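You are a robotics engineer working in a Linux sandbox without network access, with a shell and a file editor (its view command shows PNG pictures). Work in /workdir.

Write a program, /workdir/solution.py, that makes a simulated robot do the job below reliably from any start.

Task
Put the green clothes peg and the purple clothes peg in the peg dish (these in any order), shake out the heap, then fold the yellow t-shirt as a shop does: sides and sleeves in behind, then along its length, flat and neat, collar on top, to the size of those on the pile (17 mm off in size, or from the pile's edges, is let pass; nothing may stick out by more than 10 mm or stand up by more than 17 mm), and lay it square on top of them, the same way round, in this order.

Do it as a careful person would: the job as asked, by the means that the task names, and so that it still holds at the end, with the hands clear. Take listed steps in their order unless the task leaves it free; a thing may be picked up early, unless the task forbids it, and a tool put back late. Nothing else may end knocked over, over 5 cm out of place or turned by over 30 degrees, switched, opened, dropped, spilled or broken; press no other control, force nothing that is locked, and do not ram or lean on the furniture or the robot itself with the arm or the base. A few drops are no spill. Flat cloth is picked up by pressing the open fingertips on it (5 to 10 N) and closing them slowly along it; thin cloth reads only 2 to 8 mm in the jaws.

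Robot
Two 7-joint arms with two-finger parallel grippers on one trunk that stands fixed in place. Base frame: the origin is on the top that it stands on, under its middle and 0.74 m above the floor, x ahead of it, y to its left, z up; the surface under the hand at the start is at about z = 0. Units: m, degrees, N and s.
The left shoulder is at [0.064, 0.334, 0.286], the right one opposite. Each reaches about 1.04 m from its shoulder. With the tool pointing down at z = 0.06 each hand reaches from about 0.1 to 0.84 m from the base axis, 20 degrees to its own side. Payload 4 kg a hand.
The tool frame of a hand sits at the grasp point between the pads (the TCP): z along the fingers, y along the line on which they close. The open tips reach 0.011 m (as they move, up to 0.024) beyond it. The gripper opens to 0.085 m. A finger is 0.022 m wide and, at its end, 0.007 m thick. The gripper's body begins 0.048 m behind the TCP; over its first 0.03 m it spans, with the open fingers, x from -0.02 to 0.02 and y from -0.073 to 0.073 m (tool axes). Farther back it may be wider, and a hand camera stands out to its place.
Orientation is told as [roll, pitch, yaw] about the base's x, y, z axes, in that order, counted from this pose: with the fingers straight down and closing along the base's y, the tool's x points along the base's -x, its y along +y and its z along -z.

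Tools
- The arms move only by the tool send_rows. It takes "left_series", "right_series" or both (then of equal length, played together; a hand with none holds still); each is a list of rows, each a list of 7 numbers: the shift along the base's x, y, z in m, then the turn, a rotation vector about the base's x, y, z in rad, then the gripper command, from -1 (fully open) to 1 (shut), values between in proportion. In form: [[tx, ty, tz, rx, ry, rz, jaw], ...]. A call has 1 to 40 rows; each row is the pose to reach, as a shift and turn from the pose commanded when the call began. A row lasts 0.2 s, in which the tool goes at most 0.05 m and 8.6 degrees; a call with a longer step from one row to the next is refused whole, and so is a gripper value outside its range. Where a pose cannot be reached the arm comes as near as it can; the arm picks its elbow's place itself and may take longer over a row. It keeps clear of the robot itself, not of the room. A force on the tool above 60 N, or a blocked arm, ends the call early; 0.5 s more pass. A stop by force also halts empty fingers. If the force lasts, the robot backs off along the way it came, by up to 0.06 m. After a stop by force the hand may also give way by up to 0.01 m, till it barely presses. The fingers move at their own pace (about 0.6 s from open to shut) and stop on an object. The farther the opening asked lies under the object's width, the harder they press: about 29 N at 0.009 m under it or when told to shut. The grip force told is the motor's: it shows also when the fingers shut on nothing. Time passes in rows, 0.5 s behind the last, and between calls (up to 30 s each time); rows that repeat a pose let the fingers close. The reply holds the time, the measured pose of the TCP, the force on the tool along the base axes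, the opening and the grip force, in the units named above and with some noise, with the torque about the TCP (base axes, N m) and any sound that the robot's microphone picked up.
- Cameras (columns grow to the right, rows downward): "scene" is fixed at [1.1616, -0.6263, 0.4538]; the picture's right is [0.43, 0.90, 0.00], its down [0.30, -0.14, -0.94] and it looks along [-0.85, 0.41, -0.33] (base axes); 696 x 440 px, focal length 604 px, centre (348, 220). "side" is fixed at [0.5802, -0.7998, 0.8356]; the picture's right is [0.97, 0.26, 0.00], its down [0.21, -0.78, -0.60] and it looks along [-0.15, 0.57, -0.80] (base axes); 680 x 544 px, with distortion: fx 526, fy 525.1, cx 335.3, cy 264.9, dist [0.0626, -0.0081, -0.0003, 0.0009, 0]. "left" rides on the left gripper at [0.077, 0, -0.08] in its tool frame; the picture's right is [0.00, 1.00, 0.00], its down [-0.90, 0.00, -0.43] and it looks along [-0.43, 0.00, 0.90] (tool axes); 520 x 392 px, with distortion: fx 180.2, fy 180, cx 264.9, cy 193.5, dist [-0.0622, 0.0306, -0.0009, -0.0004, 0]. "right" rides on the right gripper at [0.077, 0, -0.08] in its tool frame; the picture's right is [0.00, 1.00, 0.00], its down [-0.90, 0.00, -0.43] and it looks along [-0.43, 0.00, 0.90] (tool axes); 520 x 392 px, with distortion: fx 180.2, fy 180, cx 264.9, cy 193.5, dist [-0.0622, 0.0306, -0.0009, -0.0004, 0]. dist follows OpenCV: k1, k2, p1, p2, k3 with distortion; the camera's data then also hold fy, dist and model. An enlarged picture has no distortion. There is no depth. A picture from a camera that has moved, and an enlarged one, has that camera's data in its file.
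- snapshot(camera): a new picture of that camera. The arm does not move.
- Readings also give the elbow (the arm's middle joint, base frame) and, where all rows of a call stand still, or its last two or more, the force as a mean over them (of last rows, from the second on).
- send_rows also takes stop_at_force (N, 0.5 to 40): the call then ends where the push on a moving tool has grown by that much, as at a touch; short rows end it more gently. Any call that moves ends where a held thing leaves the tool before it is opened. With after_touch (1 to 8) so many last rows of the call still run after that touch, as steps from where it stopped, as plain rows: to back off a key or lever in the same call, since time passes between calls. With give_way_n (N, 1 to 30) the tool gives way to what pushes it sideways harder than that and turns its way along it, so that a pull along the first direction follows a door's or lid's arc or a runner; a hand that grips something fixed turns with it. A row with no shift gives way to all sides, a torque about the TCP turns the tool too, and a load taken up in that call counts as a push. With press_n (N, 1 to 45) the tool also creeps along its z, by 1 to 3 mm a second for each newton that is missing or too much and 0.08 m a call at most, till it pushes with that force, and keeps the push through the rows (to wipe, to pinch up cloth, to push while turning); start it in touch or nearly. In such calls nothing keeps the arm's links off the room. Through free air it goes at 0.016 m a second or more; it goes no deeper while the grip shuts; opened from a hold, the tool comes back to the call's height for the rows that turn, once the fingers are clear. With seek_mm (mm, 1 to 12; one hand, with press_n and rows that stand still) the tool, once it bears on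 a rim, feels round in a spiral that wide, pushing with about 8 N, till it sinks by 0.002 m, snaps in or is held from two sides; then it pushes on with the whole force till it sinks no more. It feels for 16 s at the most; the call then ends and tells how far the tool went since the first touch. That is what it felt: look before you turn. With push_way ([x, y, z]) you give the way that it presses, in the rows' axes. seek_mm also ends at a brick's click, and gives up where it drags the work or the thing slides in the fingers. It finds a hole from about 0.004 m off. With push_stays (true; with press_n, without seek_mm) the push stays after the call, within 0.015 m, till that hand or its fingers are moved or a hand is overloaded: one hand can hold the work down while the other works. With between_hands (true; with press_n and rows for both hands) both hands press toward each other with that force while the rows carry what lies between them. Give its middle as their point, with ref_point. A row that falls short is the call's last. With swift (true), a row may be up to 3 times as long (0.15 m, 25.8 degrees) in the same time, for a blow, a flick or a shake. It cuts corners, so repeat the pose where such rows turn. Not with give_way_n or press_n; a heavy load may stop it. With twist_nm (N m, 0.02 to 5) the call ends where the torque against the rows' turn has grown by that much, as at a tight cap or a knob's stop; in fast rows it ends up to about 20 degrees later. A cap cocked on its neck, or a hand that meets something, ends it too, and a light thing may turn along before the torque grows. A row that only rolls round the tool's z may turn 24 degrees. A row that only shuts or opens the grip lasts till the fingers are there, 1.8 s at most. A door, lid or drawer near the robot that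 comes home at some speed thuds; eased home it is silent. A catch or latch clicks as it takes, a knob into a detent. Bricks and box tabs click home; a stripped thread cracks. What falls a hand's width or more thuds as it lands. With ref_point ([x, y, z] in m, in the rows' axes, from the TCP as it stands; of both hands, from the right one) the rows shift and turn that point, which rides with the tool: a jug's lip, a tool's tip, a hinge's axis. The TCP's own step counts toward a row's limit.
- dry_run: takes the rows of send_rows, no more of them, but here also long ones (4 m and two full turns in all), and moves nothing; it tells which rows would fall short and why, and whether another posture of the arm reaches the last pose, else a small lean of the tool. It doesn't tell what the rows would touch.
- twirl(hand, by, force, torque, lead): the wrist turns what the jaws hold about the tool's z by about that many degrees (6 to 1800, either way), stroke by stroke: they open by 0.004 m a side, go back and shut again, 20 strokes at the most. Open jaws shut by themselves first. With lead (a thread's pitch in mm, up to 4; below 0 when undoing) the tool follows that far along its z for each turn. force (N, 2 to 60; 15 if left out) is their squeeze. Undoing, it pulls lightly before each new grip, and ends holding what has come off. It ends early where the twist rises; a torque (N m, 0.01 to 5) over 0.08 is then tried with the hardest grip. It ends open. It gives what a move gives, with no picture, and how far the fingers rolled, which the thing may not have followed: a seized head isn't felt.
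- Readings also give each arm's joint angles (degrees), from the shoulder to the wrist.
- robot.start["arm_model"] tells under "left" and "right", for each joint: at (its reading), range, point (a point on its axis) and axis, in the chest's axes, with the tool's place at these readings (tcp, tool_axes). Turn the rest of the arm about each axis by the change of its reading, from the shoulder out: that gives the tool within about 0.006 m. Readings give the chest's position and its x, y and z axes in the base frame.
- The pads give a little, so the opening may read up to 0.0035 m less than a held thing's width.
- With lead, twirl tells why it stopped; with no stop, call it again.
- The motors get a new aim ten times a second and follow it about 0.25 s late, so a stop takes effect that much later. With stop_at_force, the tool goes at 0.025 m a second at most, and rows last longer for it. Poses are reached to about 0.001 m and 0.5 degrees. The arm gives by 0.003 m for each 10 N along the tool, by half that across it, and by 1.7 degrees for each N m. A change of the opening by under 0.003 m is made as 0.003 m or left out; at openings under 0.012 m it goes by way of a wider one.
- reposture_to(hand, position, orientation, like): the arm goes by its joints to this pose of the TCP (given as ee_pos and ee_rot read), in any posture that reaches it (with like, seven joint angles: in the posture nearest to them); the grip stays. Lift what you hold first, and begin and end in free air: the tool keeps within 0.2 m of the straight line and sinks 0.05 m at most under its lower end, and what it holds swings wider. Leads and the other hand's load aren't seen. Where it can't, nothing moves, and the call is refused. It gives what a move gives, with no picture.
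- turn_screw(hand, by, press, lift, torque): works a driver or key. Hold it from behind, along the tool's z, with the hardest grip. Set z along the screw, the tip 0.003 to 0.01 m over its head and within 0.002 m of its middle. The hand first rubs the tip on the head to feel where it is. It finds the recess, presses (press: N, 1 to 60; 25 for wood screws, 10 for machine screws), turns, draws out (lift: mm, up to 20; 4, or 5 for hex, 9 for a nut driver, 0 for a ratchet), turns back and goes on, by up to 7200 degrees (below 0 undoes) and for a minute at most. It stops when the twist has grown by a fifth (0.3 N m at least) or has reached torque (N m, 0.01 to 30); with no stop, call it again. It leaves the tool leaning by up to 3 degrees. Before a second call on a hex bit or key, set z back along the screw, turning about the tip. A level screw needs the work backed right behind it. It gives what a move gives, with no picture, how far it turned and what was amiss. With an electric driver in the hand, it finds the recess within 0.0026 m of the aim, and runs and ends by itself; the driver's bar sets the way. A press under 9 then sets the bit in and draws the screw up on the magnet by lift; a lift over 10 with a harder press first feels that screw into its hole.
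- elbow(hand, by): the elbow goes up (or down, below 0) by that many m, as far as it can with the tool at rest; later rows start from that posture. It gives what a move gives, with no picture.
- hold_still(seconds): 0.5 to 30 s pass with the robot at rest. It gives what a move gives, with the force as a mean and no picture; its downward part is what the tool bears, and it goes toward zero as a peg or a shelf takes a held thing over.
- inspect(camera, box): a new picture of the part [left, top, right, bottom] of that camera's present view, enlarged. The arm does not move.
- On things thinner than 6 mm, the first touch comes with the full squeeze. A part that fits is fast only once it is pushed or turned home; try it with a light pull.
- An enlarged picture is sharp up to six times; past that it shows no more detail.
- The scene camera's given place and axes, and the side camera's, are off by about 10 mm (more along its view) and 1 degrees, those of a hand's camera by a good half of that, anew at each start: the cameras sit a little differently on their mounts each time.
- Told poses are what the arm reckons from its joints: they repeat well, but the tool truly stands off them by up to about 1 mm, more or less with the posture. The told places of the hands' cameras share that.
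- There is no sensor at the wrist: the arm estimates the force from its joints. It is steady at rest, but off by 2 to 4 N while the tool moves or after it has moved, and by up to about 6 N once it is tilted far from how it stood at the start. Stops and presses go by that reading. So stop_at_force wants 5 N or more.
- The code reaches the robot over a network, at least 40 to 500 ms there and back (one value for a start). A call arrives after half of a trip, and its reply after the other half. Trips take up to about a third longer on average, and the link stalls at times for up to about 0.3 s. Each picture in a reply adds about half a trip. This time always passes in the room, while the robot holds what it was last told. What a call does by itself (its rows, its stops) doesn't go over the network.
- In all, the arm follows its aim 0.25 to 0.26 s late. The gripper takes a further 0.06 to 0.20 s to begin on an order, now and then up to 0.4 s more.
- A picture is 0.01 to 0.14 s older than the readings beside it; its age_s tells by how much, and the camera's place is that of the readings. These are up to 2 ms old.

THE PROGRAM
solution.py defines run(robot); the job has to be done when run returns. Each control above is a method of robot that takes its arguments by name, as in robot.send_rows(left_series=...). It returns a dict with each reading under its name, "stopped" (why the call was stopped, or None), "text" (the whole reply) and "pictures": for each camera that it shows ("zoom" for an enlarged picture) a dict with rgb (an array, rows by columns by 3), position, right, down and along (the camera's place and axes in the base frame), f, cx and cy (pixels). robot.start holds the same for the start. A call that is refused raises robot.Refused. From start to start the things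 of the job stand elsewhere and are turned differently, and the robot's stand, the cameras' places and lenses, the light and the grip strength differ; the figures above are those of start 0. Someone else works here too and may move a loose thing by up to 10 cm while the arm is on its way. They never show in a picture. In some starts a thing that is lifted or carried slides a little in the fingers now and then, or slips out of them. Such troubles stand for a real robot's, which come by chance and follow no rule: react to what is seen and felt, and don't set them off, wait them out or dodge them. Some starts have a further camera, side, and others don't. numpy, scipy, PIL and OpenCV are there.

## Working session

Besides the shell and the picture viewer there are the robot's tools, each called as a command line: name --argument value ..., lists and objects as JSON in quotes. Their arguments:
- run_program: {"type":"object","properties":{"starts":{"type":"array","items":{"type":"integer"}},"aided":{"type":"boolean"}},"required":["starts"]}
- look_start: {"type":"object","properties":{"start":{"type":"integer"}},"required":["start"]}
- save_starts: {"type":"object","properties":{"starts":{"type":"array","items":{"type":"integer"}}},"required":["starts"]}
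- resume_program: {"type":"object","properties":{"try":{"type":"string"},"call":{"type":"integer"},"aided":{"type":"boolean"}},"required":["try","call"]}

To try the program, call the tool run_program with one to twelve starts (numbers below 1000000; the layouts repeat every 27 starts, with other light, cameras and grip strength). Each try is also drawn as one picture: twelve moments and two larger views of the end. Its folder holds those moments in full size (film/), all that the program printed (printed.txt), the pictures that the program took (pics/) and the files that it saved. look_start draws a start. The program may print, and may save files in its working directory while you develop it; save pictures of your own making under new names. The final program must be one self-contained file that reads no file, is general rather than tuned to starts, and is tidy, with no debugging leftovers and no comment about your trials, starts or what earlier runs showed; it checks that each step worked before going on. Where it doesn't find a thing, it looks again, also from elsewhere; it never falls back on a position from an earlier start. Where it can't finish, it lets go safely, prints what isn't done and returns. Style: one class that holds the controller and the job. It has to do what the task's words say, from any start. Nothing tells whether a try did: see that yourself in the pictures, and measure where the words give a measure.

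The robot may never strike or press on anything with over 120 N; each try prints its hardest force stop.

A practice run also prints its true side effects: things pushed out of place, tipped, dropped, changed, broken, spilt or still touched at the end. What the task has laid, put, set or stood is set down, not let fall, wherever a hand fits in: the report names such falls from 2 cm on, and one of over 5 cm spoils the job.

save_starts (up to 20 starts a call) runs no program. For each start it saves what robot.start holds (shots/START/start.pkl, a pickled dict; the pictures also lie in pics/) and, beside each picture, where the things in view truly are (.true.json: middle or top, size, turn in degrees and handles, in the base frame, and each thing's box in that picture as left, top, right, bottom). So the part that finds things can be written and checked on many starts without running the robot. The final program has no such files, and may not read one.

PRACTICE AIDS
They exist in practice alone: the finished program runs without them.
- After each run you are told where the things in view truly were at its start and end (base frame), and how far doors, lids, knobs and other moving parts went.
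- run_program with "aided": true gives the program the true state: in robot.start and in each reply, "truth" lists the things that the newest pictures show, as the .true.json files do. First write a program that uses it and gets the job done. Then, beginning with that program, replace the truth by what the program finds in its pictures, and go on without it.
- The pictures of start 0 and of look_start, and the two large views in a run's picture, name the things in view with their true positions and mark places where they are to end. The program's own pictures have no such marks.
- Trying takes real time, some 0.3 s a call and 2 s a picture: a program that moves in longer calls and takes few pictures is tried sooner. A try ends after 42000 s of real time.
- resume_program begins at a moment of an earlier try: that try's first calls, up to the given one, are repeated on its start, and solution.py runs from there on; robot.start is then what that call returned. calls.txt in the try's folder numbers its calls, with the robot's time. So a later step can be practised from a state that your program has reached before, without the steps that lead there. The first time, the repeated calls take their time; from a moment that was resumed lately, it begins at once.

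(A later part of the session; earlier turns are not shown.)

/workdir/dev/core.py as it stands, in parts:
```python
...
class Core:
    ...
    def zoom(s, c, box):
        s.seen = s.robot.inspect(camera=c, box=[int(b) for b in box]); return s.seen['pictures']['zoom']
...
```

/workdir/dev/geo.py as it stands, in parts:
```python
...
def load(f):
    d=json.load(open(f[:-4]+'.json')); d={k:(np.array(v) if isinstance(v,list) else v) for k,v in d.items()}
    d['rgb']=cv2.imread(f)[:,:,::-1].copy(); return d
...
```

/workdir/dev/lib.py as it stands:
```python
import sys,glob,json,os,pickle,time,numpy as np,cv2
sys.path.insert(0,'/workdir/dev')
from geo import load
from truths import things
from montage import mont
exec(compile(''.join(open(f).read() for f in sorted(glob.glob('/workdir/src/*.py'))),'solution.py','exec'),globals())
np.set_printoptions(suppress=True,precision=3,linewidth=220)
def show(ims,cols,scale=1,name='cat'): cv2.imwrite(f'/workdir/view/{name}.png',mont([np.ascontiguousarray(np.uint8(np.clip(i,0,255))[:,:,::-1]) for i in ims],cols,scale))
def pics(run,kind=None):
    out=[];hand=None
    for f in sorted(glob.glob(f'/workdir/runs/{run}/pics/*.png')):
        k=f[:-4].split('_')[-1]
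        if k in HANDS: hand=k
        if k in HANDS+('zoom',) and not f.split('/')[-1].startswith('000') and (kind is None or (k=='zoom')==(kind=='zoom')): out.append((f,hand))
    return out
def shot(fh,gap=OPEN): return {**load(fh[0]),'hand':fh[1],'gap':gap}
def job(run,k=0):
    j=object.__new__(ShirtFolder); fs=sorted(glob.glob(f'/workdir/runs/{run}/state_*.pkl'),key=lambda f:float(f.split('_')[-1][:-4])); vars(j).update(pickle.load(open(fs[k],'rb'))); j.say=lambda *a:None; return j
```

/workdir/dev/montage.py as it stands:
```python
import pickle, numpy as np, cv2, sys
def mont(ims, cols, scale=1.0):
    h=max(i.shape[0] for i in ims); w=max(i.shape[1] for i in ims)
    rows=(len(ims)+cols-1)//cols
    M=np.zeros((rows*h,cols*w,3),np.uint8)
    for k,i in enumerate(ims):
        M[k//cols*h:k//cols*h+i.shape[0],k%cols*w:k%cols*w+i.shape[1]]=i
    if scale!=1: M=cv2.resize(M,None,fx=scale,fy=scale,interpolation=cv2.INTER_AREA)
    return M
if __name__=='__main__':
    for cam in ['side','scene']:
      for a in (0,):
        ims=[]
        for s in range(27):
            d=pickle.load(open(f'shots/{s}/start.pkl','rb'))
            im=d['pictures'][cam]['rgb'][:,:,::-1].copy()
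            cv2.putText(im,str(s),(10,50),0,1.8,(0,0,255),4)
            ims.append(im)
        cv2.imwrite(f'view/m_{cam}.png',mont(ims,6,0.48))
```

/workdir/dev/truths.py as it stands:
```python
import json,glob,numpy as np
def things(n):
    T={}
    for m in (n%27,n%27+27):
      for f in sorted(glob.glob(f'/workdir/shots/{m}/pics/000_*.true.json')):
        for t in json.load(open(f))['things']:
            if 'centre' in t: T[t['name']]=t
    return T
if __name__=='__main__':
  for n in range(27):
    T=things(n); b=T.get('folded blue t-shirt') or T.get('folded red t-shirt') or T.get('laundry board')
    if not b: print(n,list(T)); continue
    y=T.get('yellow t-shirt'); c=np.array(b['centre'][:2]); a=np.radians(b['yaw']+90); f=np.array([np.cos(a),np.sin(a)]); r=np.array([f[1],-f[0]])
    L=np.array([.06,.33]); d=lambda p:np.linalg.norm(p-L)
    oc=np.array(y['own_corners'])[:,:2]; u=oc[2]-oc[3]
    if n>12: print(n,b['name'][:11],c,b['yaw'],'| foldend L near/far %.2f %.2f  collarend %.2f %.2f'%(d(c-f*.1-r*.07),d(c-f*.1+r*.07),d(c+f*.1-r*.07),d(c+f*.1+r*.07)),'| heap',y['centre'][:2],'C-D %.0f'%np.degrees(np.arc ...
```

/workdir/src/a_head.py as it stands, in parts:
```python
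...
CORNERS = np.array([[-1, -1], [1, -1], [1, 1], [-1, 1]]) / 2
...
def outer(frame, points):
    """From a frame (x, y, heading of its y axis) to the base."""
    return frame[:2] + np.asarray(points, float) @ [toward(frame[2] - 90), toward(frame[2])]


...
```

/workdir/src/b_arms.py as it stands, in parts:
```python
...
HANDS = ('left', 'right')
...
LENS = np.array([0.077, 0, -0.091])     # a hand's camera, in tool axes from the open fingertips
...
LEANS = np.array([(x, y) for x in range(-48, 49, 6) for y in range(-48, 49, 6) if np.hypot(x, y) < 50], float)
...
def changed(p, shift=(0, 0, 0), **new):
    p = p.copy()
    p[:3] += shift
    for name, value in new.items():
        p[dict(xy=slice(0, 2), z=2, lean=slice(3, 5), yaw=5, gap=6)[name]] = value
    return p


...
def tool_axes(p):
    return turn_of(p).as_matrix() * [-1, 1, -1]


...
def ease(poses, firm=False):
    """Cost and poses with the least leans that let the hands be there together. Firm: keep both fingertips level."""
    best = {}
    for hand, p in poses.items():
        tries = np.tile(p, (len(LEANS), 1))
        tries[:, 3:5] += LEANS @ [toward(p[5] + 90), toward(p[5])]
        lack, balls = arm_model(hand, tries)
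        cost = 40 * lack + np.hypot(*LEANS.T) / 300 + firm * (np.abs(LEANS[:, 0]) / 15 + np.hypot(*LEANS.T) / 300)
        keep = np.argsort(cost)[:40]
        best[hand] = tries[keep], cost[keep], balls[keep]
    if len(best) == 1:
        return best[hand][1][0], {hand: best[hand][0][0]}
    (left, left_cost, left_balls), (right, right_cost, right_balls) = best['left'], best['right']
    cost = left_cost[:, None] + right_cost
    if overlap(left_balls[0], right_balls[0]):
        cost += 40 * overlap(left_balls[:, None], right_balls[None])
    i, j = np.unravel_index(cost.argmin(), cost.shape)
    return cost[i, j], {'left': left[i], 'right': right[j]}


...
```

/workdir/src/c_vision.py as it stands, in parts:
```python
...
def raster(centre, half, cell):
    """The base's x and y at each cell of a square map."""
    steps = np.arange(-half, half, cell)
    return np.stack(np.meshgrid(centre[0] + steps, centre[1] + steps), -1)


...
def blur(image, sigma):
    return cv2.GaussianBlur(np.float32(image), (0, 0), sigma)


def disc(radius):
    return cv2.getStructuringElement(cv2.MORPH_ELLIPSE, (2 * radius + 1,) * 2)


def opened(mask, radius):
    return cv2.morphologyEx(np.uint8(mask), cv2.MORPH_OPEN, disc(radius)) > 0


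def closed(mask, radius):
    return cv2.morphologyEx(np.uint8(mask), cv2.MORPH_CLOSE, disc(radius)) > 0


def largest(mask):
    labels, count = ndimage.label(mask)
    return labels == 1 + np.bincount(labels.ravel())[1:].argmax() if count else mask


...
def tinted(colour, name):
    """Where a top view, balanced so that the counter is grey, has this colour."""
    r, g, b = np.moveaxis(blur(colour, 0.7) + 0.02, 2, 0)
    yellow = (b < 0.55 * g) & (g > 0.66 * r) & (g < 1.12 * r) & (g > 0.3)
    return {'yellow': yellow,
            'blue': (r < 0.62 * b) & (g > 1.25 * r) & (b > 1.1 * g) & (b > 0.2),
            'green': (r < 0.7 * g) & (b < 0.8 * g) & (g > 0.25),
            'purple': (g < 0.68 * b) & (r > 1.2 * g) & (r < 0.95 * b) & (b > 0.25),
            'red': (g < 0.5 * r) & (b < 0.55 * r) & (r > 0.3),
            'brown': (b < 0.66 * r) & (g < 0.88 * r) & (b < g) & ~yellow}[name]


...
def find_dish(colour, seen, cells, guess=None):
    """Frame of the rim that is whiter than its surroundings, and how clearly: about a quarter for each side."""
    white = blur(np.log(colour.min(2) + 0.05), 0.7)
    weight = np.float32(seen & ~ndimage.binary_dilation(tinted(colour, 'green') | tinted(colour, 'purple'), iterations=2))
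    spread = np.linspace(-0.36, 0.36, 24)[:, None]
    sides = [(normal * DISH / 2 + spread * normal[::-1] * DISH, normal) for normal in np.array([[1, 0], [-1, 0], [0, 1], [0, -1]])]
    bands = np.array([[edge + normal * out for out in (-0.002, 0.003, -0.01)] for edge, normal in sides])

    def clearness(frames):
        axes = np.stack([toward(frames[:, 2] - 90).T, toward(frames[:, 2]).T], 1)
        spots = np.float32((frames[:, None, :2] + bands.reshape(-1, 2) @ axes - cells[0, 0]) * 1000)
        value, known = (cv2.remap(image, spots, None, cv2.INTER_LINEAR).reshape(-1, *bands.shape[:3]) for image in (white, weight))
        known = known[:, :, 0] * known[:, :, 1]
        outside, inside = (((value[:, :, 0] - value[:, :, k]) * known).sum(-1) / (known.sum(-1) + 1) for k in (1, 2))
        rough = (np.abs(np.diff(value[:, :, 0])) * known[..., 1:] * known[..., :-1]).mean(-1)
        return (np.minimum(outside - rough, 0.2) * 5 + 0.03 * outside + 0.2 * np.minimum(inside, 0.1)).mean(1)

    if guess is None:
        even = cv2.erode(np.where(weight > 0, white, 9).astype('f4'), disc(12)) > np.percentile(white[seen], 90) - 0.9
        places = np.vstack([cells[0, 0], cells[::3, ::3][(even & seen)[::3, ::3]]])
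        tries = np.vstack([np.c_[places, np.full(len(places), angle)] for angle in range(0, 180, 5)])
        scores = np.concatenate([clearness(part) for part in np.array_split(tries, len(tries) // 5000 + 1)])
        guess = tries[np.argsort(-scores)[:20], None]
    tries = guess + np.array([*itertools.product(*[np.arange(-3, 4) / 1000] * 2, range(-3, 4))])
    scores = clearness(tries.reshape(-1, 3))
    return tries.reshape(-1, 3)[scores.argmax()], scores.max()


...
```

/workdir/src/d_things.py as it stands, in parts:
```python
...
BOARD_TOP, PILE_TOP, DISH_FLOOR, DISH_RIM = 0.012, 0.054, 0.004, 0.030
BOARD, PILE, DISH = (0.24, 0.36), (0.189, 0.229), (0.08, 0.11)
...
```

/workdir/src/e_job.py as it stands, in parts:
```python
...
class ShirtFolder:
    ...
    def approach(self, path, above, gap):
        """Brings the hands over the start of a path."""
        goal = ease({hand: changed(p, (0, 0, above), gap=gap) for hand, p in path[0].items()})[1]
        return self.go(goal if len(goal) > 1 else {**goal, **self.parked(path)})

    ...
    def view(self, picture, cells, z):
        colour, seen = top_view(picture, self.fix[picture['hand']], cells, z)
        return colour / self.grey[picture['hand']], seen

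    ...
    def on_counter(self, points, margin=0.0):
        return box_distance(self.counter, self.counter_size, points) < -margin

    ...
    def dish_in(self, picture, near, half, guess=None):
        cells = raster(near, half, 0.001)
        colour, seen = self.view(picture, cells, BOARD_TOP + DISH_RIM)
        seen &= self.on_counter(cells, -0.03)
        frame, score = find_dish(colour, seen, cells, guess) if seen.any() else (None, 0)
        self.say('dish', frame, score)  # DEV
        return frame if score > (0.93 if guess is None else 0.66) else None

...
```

View /workdir/view/cat.png

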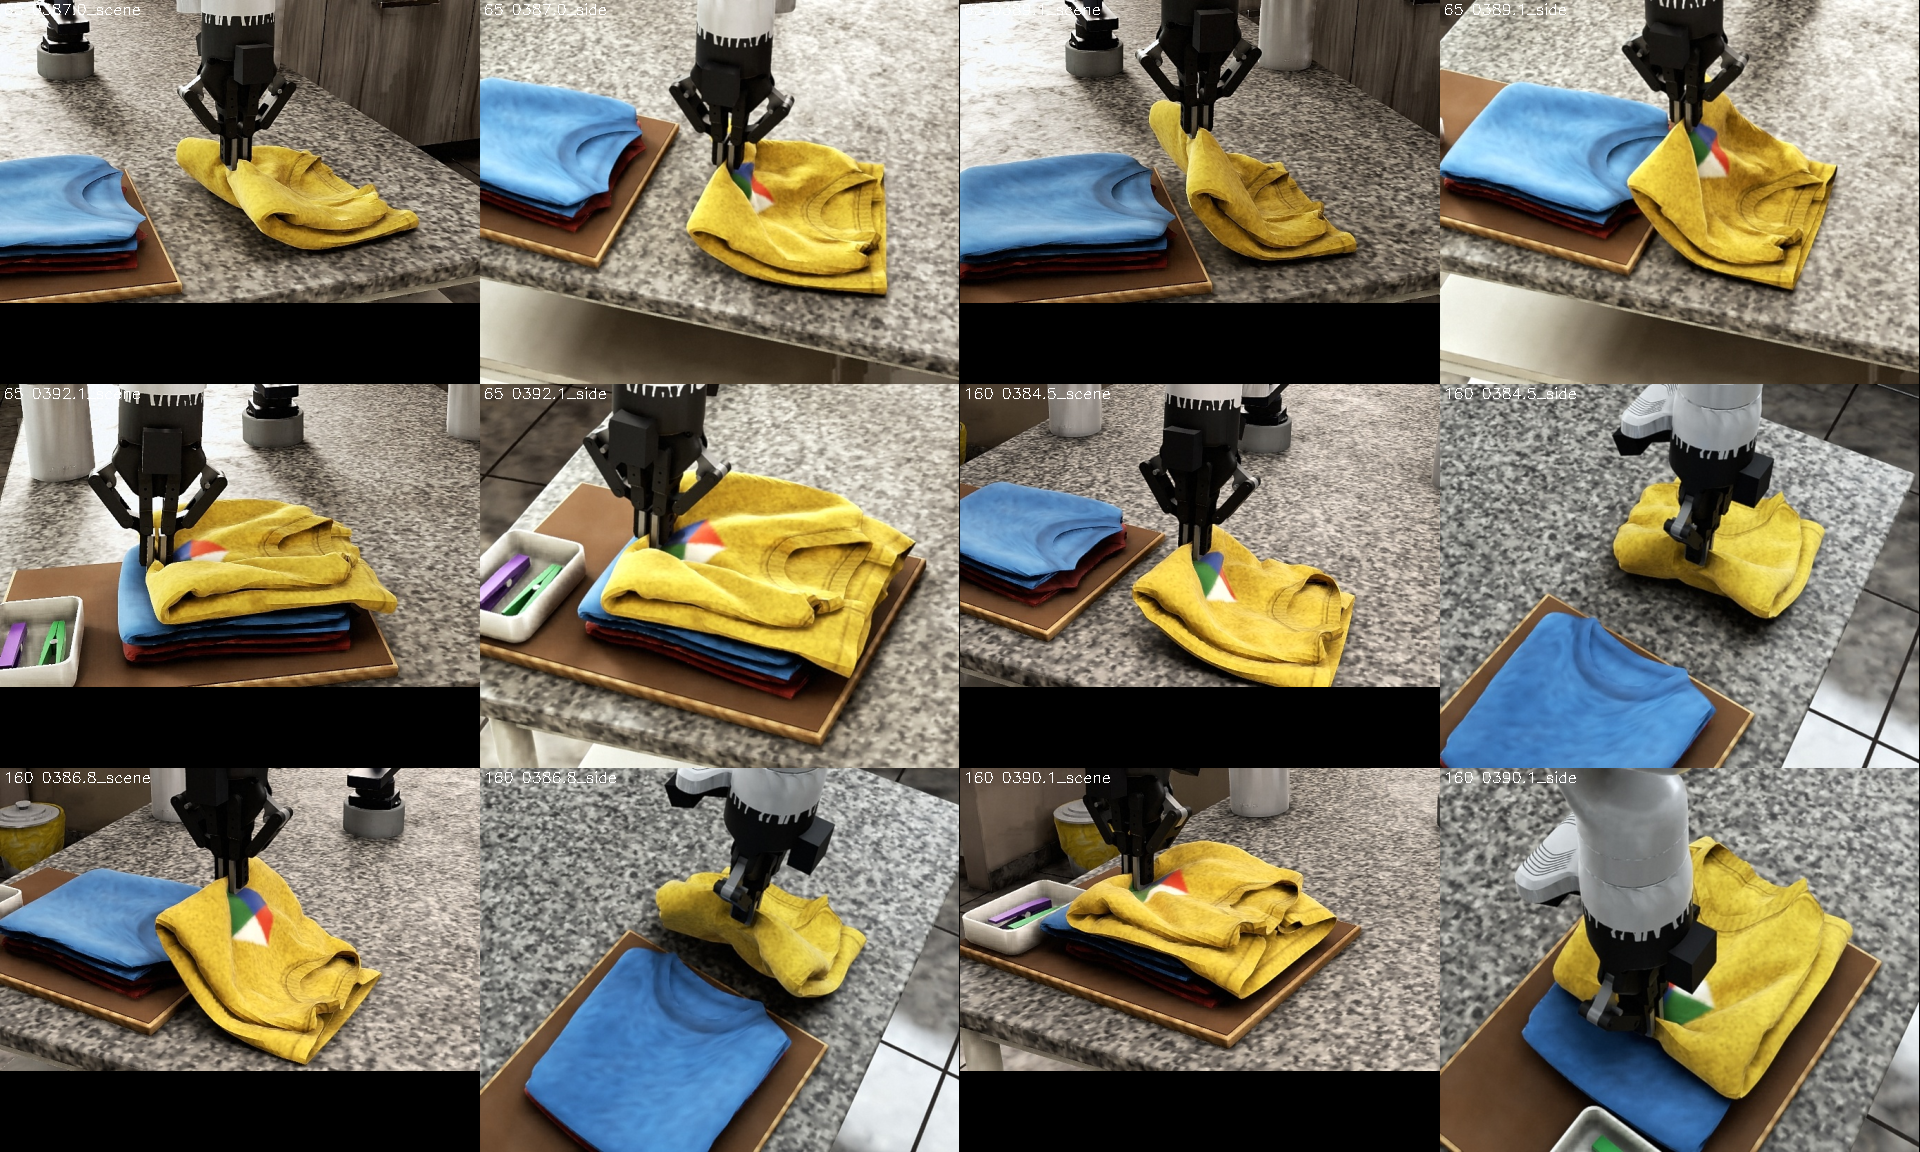

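```bash
cd /workdir && grep -E 't=(1[0-5][0-9])\.' runs/012_start113/log.txt | cut -c1-200 | tail -n 32; grep -n inspect runs/012_start113/calls.txt | head -20 | cut -c1-150
```

```text
[413s t=100.2]    put_peg 3 l [0.793, 0.198, 0.023, 11.321, 9.841, 221.0, 0.02] F[-0.4, -1.6, 1.2] g0.02
[419s t=101.6]    put_peg 3 l [0.781, 0.188, 0.081, 11.321, 9.841, 221.0, 0.02] F[-0.9, 0.3, -0.1] g0.02
[428s t=103.8]    go 7 l [0.724, 0.185, 0.191, 7.498, 2.79, 200.414, 0.085] F[-0.5, -0.7, -0.3] g0.0851 r [0.42, -0.32, 0.42, 10.0, -16.0, 150.0, 0.085] F[0.8, -0.4, -1.6] g0.0851
[437s t=105.0] dish [ 0.7851  0.2077 41.    ] 1.0595129
[437s t=105.0] pegs {'green': array([   0.7903,    0.1966, -139.1674]), 'purple': array([  0.7087,   0.1413, 131.5723])} ['purple']
[437s t=105.0] put purple
[455s t=110.2]    go 12 l [0.689, 0.164, 0.085, 5.972, -6.733, 131.572, 0.04] F[-0.8, 0.5, 1.2] g0.04 r [0.42, -0.32, 0.42, 10.0, -16.0, 150.0, 0.085] F[0.6, -0.4, -1.5] g0.0851
[466s t=112.7]    put_peg 1 l [0.702, 0.147, 0.066, 5.972, -6.733, 131.182, 0.03] F[-0.5, 0.7, 0.2] g0.0299
[476s t=115.4]    put_peg 2 l [0.707, 0.141, 0.017, 5.972, -6.733, 131.182, 0.03] F[-2.0, 0.6, 0.8] g0.0299
[482s t=116.7]    put_peg 3 l [0.707, 0.141, 0.017, 5.972, -6.733, 131.182, 0.0] F[-2.2, 0.2, 0.8] g0.012
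[488s t=117.8]    put_peg 2 l [0.707, 0.141, 0.054, 5.972, -6.733, 131.182, 0.0] F[-2.3, -0.8, 0.9] g0.012
[504s t=120.9]    lower_peg 12 l [0.745, 0.193, 0.062, 6.792, 5.905, 221.0, 0.0] F[-0.2, -0.4, 0.1] g0.012
[511s t=122.1] dish [ 0.7841  0.2067 42.    ] 0.7881844
[517s t=123.7]    lower_peg 2 l [0.775, 0.219, 0.054, 6.792, 5.905, 221.0, 0.0] F[-1.2, 1.1, 1.0] g0.012
[526s t=125.7]    lower_peg 1 l [0.775, 0.219, 0.021, 6.792, 5.905, 221.0, 0.0] F[-1.4, 1.3, 1.4] g0.012
[534s t=127.3]    put_peg 3 l [0.775, 0.219, 0.021, 6.792, 5.905, 221.0, 0.02] F[-1.3, 1.2, 1.8] g0.02
[541s t=128.6]    put_peg 3 l [0.768, 0.213, 0.08, 6.792, 5.905, 221.0, 0.02] F[0.1, 0.3, 1.5] g0.02
[547s t=130.5]    go 6 l [0.725, 0.185, 0.191, 7.497, 2.792, 200.426, 0.085] F[-1.6, -0.3, 1.0] g0.0851 r [0.42, -0.32, 0.42, 10.0, -16.0, 150.0, 0.085] F[1.2, 0.0, -2.1] g0.0851
[556s t=131.7] dish [  0.8551   0.3057 132.    ] 0.7796304
[568s t=135.7]    go 6 l [0.702, 0.205, 0.329, 11.908, 0.091, 185.426, 0.085] F[-0.5, -1.6, 1.1] g0.0851 r [0.42, -0.32, 0.42, 10.0, -16.0, 150.0, 0.085] F[1.2, 0.0, -2.0] g0.0851
[579s t=136.9] dish [ 0.7801  0.2097 40.    ] 1.0629486
[594s t=142.4]    go 6 l [0.717, 0.204, 0.191, 7.963, 0.769, 185.516, 0.085] F[-1.2, -1.2, 0.5] g0.0851 r [0.42, -0.32, 0.42, 10.0, -16.0, 150.0, 0.085] F[1.2, -0.2, -2.1] g0.0851
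[603s t=143.6] dish [ 0.7841  0.0997 42.    ] 0.933798
[611s t=147.0]    go 5 l [0.72, 0.103, 0.191, 7.991, -0.369, 177.357, 0.085] F[0.1, 0.4, -0.1] g0.0851 r [0.42, -0.32, 0.42, 10.0, -16.0, 150.0, 0.085] F[1.3, -0.5, -1.9] g0.0851
[619s t=148.3] dish [ 0.8091  0.2267 35.    ] 0.7502504
[627s t=151.6]    go 6 l [0.682, 0.115, 0.323, 15.615, -2.794, 177.357, 0.085] F[-2.0, 0.3, 0.0] g0.0851 r [0.42, -0.32, 0.42, 10.0, -16.0, 150.0, 0.085] F[1.1, -0.5, -2.1] g0.0851
[637s t=152.9] dish [ 0.7791  0.2087 40.    ] 1.0628234
[651s t=158.2]    go 6 l [0.716, 0.203, 0.191, 7.964, 0.756, 185.426, 0.085] F[-0.2, 1.1, 0.4] g0.0851 r [0.42, -0.32, 0.42, 10.0, -16.0, 150.0, 0.085] F[1.1, -0.3, -2.4] g0.0851
[661s t=159.4] dish [ 0.7831  0.0997 42.    ] 0.87842
[697s t=159.4] sites [(0.66, [0.526, -0.156, 135.0]), (0.9, [0.452, -0.178, 120.0]), (0.94, [0.558, -0.052, 150.0]), (1.66, [0.378, -0.184, 105.0]), (1.87, [0.312, 0.224, -75.0]), (1.91, [0.29, -0.143
30:30 57.1 s inspect
34:34 61.2 s inspect
38:38 67.7 s inspect
42:42 71.8 s inspect
46:46 78.1 s inspect
64:64 105.5 s inspect
82:82 132.2 s inspect
86:86 137.4 s inspect
90:90 144.1 s inspect
94:94 148.8 s inspect
98:98 153.4 s inspect
102:102 159.9 s inspect
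106:106 196.1 s inspect
107:107 197.1 s inspect
108:108 197.4 s inspect
121:121 242.5 s inspect
122:122 242.8 s inspect
129:129 257.1 s inspect
130:130 257.8 s inspect
131:131 258.1 s inspect
```

```bash
cd /workdir/dev && python3 - <<'E'
from lib import *
j=job('012_start113',0)
Z=pics('012_start113','zoom'); print([(f.split('/')[-1],h) for f,h in Z[:12]])
ims=[]
for fh in Z[4:12]:
    if int(fh[0].split('/')[-1][:3]) not in (46,64,82,86,90,102): continue
    p=shot(fh); near=np.array([.783,.208]); cells=raster(near,.14,.001)
    colour,seen=j.view(p,cells,BOARD_TOP+DISH_RIM); seen&=j.on_counter(cells,-.03)
    f,s=find_dish(colour,seen,cells); print(fh,f,s, find_dish(colour,seen,cells,np.array([.784,.208,41]))[1])
    im=np.ascontiguousarray(np.uint8(np.clip(colour*110*seen[...,None],0,255)))
    cv2.polylines(im,[np.int32((outer(f,CORNERS*DISH)-cells[0,0])*1000)],True,(255,0,0),1); ims.append(im[::-1])
show(ims,3,2)
E
```

```text
[('038_zoom.png', 'left'), ('043_zoom.png', 'left'), ('048_zoom.png', 'left'), ('053_zoom.png', 'left'), ('058_zoom.png', 'left'), ('080_zoom.png', 'left'), ('102_zoom.png', 'left'), ('107_zoom.png', 'left'), ('112_zoom.png', 'left'), ('116_zoom.png', 'left'), ('121_zoom.png', 'left'), ('125_zoom.png', 'left')]
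('/workdir/runs/012_start113/pics/102_zoom.png', 'left') [  0.855   0.306 132.   ] 0.77423084 1.0649488
```

View /workdir/view/cat.png

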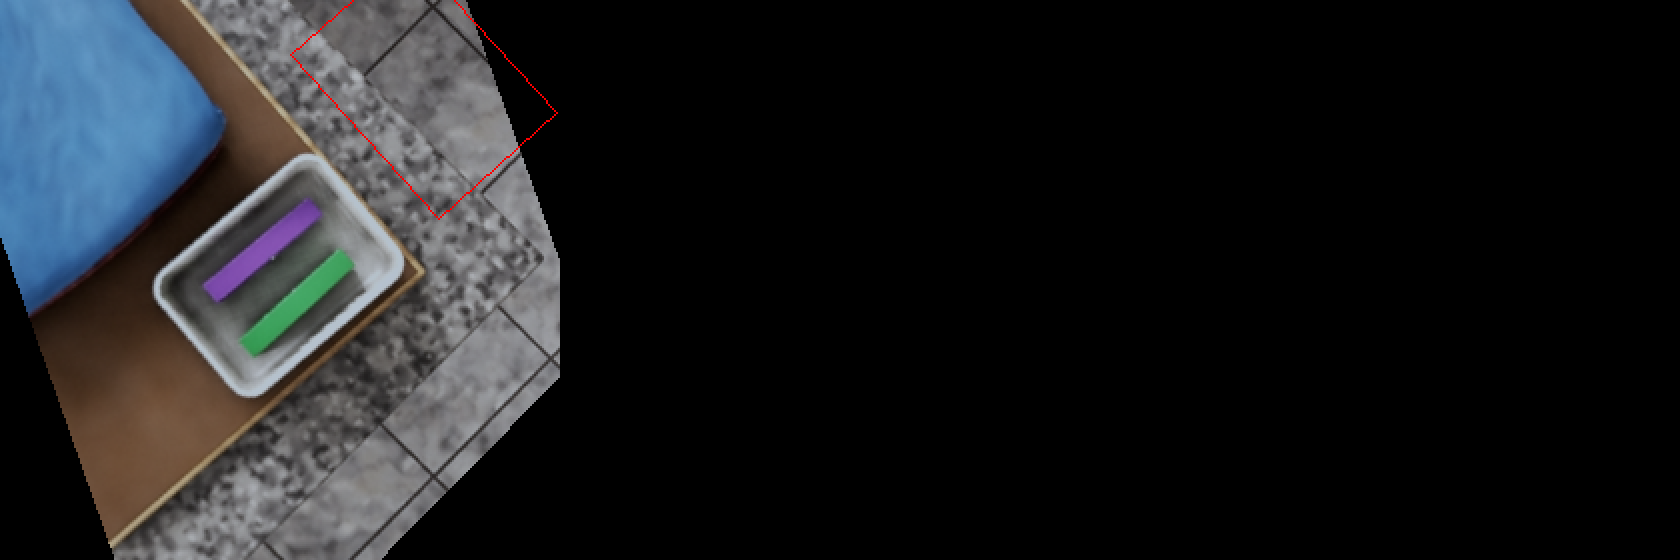

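```bash
cd /workdir && grep -h '\] dish' runs/011*/log.txt runs/012*/log.txt | awk '{print $NF}' | sort -n | awk '{printf "%.2f ",$1}'; echo; cd dev; python3 - <<'E'
from lib import *
import re
for run in ['012_start%d'%n for n in (16,49,65,94,113,160)]:
    j=job(run,1); Z=pics(run,'zoom'); out=[]
    for fh in Z[:9]:
        p=shot(fh); cells=raster(j.dish if run!='012_start113' else (.784,.208),.14,.001)
        colour,seen=j.view(p,cells,BOARD_TOP+DISH_RIM); seen&=j.on_counter(cells,-.03)
        if seen[100:180,100:180].mean()<.99: continue
        white = blur(np.log(colour.min(2) + 0.05), 0.7)
        weight = np.float32(seen & ~ndimage.binary_dilation(tinted(colour, 'green') | tinted(colour, 'purple'), iterations=2))
        e=cv2.erode(np.where(weight > 0, white, 9).astype('f4'), disc(12))[137:144,137:144].max()-np.percentile(white[seen], 90)
        m=(blur(white*weight,10)/(blur(weight,10)+1e-3))[140,140]-np.percentile(white[seen], 90)
        out.append('%.2f/%.2f'%(e,m))
    print(run,out)
E
```

```text
0.36 0.43 0.43 0.44 0.44 0.44 0.44 0.44 0.44 0.44 0.44 0.45 0.45 0.45 0.45 0.45 0.46 0.46 0.46 0.46 0.46 0.46 0.46 0.51 0.58 0.63 0.63 0.63 0.63 0.63 0.64 0.64 0.65 0.65 0.66 0.66 0.66 0.66 0.66 0.66 0.66 0.67 0.67 0.69 0.70 0.75 0.75 0.75 0.77 0.78 0.78 0.78 0.79 0.79 0.79 0.79 0.79 0.79 0.79 0.79 0.80 0.80 0.80 0.80 0.88 0.93 1.05 1.05 1.05 1.06 1.06 1.06 1.06 1.06 1.06 1.06 1.06 1.06 1.06 1.07 1.07 1.07 1.07 1.07 1.07 1.07 1.07 1.07 1.07 1.07 1.07 1.07 
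012_start16 ['0.11/0.15', '0.13/0.18', '0.09/0.14', '-0.27/0.11', '-0.35/-0.12']
012_start49 ['0.15/0.21', '0.16/0.24', '0.08/0.19', '-0.19/-0.03', '-0.62/-0.32']
012_start65 ['0.02/0.03', '0.01/0.03', '-0.02/0.02', '-0.55/-0.14', '-0.73/-0.40']
012_start94 ['0.09/0.16', '0.14/0.20', '0.09/0.16', '-0.11/0.06', '-0.52/-0.24']
012_start113 ['0.09/0.13', '0.04/0.10', '-0.00/0.07', '-0.29/-0.16', '-0.93/-0.63', '-0.77/-0.61', '-0.94/-0.63']
012_start160 ['0.14/0.15', '0.17/0.18', '0.17/0.18', '-0.35/0.10', '-0.42/-0.11']
```

```bash
cd /workdir/dev && python3 - <<'E'
from lib import *
ims=[]
for run,t in (('012_start65','0402.8'),('012_start65','0361.6'),('012_start113','0420.3'),('012_start160','0400.4'),('012_start160','0358.6'),('012_start94','0374.6')):
    im=cv2.imread(f'/workdir/runs/{run}/v_{t}_a.jpg')
    # find the matching zoom picture
    calls=[l.split() for l in open(f'/workdir/runs/{run}/calls.txt') if 'inspect' in l]
    k=[i for i,c in enumerate(calls) if abs(float(c[1])-float(t)-0.5)<0.7][0]
    fs=sorted(glob.glob(f'/workdir/runs/{run}/pics/*zoom.png')); Z=dict(pics(run,'zoom'))
    ts=[float(f.split('_')[-1][:-4]) for f in sorted(glob.glob(f'/workdir/runs/{run}/state_*.pkl'),key=lambda f:float(f.split('_')[-1][:-4]))]
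    j=job(run,int(np.argmin(np.abs(np.array(ts)-float(t)))))
    p=shot((fs[k],Z[fs[k]])); cells=raster(j.places['yellow'],.16,.001)
    colour,seen=j.view(p,cells,0.069 if float(t)>399 else .015)
    r,g,b=np.moveaxis(blur(colour,.7)+.02,2,0)
    y=tinted(colour,'yellow'); loose=(b<.55*g+.22*np.clip(g-.9,0,1)*g/.6)&(g>.85*r)&(g<1.12*r)&(g>.9)
    ims+= [np.clip(colour*110,0,255)[::-1], (np.dstack([y*255,loose*255,np.clip(b/g,0,1)*0]))[::-1]]
    hull=ndimage.binary_fill_holes(closed(y,12))&~y; print(run,t,np.percentile((b/g)[y],(5,50,95)),np.percentile(g[y],(5,50,95)),np.percentile((g/r)[y],(1,50,99)))
show(ims,4,1.4)
E
```

```text
012_start65 0402.8 [0.29  0.401 0.524] [0.951 1.366 1.672] [0.753 0.92  1.027]
012_start65 0361.6 [0.295 0.376 0.463] [0.982 1.397 1.616] [0.793 0.918 1.014]
012_start113 0420.3 [0.354 0.435 0.513] [1.176 1.522 1.685] [0.792 0.934 1.03 ]
012_start160 0400.4 [0.312 0.368 0.472] [0.925 1.21  1.359] [0.775 0.881 0.919]
012_start160 0358.6 [0.321 0.371 0.452] [0.967 1.326 1.484] [0.792 0.89  0.926]
012_start94 0374.6 [0.282 0.371 0.424] [0.917 1.389 1.569] [0.78  0.867 0.893]
```

View /workdir/view/cat.png

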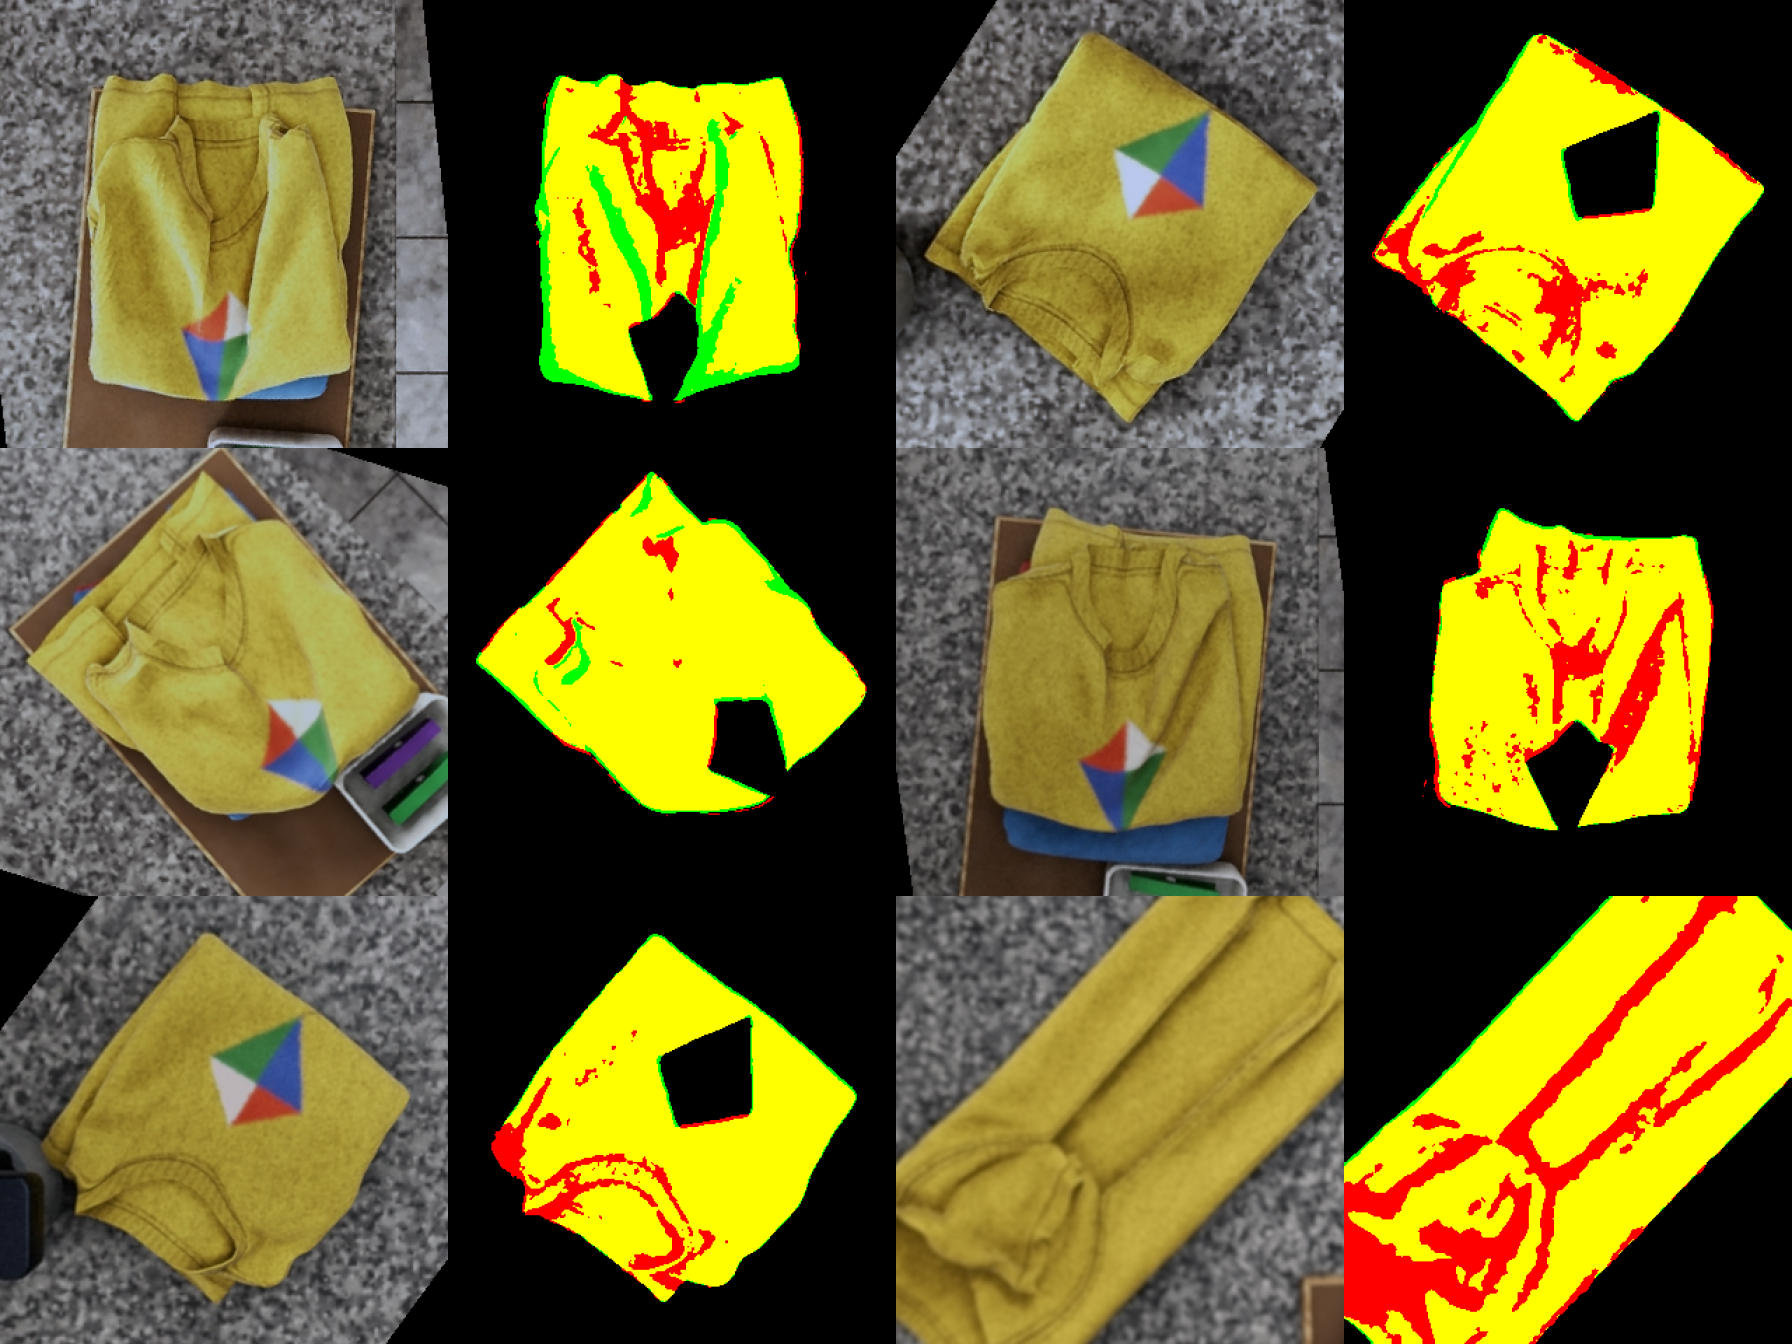

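```bash
cd /workdir/dev && grep -E 't=(16[01]|169)\.' ../runs/012_start16/log.txt ../runs/012_start65/log.txt | cut -c1-250; python3 - <<'E'
from lib import *
ims=[]
for run,t,grip,hand in (('012_start16',161.5,np.array([0.6397,-0.1692,171.64]),'left'),('012_start65',169.3,np.array([0.3436,0.156,40.82]),'right')):
    j=job(run,2)
    F=[f for f in sorted(glob.glob(f'/workdir/runs/{run}/pics/*_{hand}.png'))]
    best=min(F,key=lambda f:np.linalg.norm(np.array(load(f)['position'])-[*grip[:2],.17]))
    p=shot((best,hand),.038); print(best,p['position'])
    cells=raster(grip,.09,.001); colour,seen=j.view(p,cells,.004)
    im=np.ascontiguousarray(np.uint8(np.clip(colour*110,0,255))); m=largest(opened(tinted(colour,'yellow'),2))
    cv2.polylines(im,[np.int32((outer(grip,[(0,-.028),(0,.03)])-cells[0,0])*1000)],False,(255,0,0),1)
    ims+=[p['rgb'],cv2.resize(im[::-1],(392,392)),cv2.resize(np.uint8(np.dstack([m]*3)[::-1]*255),(392,392))]
    ims.append(cv2.resize(cv2.imread(sorted(glob.glob(f'/workdir/runs/{run}/v_*_a.jpg'))[0])[220:620,220:620,::-1],(392,392)))
show(ims,4,0.9)
E
```

```text
../runs/012_start16/log.txt:[709s t=160.4]    go 21 l [0.659, -0.172, 0.084, 2.446, -24.617, 81.638, 0.038] F[1.2, -1.2, -0.5] g0.038 r [0.43, -0.143, 0.08, 0.0, 0.0, 81.638, 0.038] F[-0.8, 1.1, 0.0] g0.038
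../runs/012_start16/log.txt:[715s t=161.5] edge left 0.03590812337379393 -0.028
../runs/012_start65/log.txt:[700s t=169.3] edge left -0.02765842699466492 -0.028
../runs/012_start65/log.txt:[702s t=169.3] edge right -0.0018581413368674202 -0.028
/workdir/runs/012_start16/pics/110_left.png [ 0.643 -0.198  0.208]
/workdir/runs/012_start65/pics/118_right.png [0.379 0.083 0.183]
```

View /workdir/view/cat.png

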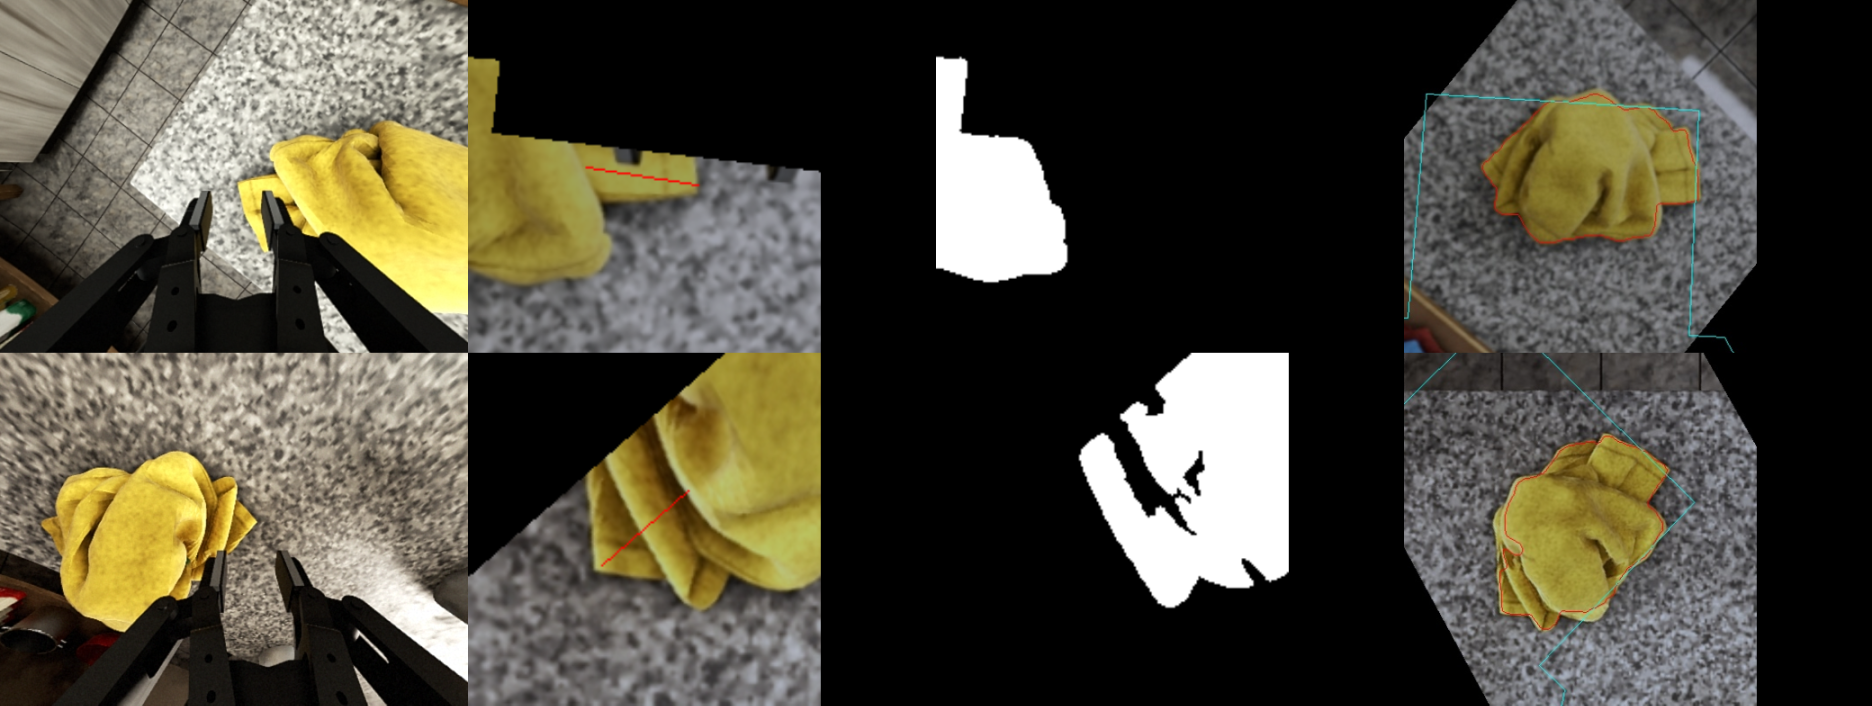

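```bash
cd /workdir && cp -r src src_012 && python3 - <<'E'
import re
def sub(f,a,b,n=1):
    s=open(f).read(); assert s.count(a)>=1,(f,a); open(f,'w').write(s.replace(a,b) if n==0 else s.replace(a,b,n))
# arms
sub('src/b_arms.py',"        cost = 40 * lack + np.hypot(*LEANS.T) / 300 + firm * (np.abs(LEANS[:, 0]) / 15 + np.hypot(*LEANS.T) / 300)\n",
"        cost = 40 * lack + (1 + firm) * (np.hypot(*LEANS.T) / 400 + (LEANS ** 2).sum(1) / 20000) + firm * np.abs(LEANS[:, 0]) / 15\n")
# vision
sub('src/c_vision.py',"    yellow = (b < 0.55 * g) & (g > 0.66 * r) & (g < 1.12 * r) & (g > 0.3)\n",
"    yellow = (b < g * np.clip(0.22 + 0.37 * g, 0.55, 0.8)) & (g > r * (0.45 + 0.5 * b / g)) & (g < 1.12 * r) & (g > 0.22)\n")
sub('src/c_vision.py',"""        even = cv2.erode(np.where(weight > 0, white, 9).astype('f4'), disc(12)) > np.percentile(white[seen], 90) - 0.9
        places = np.vstack([cells[0, 0], cells[::3, ::3][(even & seen)[::3, ::3]]])
""","""        pale = cv2.erode(np.where(weight > 0, white, 9).astype('f4'), disc(12)) > np.percentile(white[seen], 90) - 1.3
        places = np.vstack([cells[0, 0], cells[::3, ::3][(pale & seen)[::3, ::3]]])
""")
sub('src/e_job.py',"(0.93 if guess is None else 0.66)","(0.98 if guess is None else 0.66)")
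sub('src/e_job.py',"changed(p, (0, 0, above), gap=gap) for hand","changed(p, -above * tool_axes(p)[:, 2], gap=gap) for hand")
E
cd dev; python3 - <<'E'
from lib import *
import re
# how well the expected outline matches what the hand sees just before a pinch
for run in ['012_start%d'%n for n in (16,49,65,94,113,160)]:
    L=open(f'/workdir/runs/{run}/log.txt').read().replace('array','').split('\n'); out=[]
    S=sorted(glob.glob(f'/workdir/runs/{run}/state_*.pkl'),key=lambda f:float(f.split('_')[-1][:-4])); ts=np.array([float(f.split('_')[-1][:-4]) for f in S])
    P={h:[(f,json.load(open(f[:-4]+'.json'))) for f in sorted(glob.glob(f'/workdir/runs/{run}/pics/*_{h}.png'))] for h in HANDS}
    used=set()
    for i,l in enumerate(L):
        m=re.match(r'\[\d+s t=([\d.]+)\] (lay|fold) ',l)
        if not m or not 'edge' in ''.join(L[i+1:i+6]): continue
        t=float(m[1]); k=np.argmin(np.abs(ts-t))
        if abs(ts[k]-t)>1: continue
        j=job(run,k); G=[np.array([float(v) for v in g.split(',')]) for g in re.findall(r'\(\[([^\]]*)\]\)',l)][:2]
        go=[x for x in L[i+1:i+8] if '  go' in x][-1]
        for h in HANDS:
            p=np.array(eval(re.search(h[0]+r' (\[[^\]]*\])',go)[1])); g=min(G,key=lambda g:np.linalg.norm(g[:2]-p[:2]))
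            cam=p[:3]+tool_axes(p)@(LENS-[0,0,.011])
            f,d=min(P[h],key=lambda fd:np.linalg.norm(np.array(fd[1]['position'])-cam))
            if np.linalg.norm(np.array(d['position'])-cam)>.006: out.append('-'); continue
            cells=raster(g,.09,.001); colour,seen=j.view(shot((f,h),p[6]),cells,.004)
            mask=closed(opened(tinted(colour,'yellow'),2),4)
            near=j.outline[np.linalg.norm(j.outline-outer(g,(0,-.02)),axis=1)<.035]; c,r=np.int32((near-cells[0,0])*1000).T
            ok=ndimage.binary_erosion(seen,iterations=4)[r,c]
            dist=(ndimage.distance_transform_edt(mask|~seen)+ndimage.distance_transform_edt(~mask))[r,c][ok]
            out.append('%d:%.0f/%.0f'%(ok.sum(),*np.percentile(dist,(50,75))) if ok.sum() else 'none')
    print(run,' '.join(out))
E
```

```text
012_start16 27:2/3 - 6:2/3 41:3/4 39:1/2 41:2/4 39:4/4 40:2/3 47:3/6 41:3/4 40:1/4 31:2/4 39:1/1 40:1/4 40:1/2 42:2/3 38:6/7 39:2/3 39:1/4 38:3/3 42:1/2 39:3/3
012_start49 43:2/4 42:2/4 39:4/4 41:2/3 38:6/7 41:3/8 41:1/2 41:4/5 43:6/9 43:3/6 43:6/6 41:3/4 41:2/4 43:2/4 38:1/2 - 37:1/1 41:3/4
012_start65 - - 42:2/2 53:8/13 43:4/4 40:4/5 41:2/3 41:2/3 40:1/5 38:2/4 42:3/7 37:4/6
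012_start94 37:1/4 33:2/2 39:1/3 40:1/2 39:3/4 45:1/3 40:2/3 40:3/3 37:3/4 40:2/4 38:1/2 41:2/3 38:1/2 36:2/2
012_start113 39:1/2 40:1/2 39:1/1 41:2/3 40:2/5 37:2/3 42:3/4 38:6/6 40:1/5 41:4/4
012_start160 41:1/2 40:1/2 42:2/3 41:1/2 40:2/2 38:2/3 42:1/2 39:1/1 37:3/4 38:3/4
```

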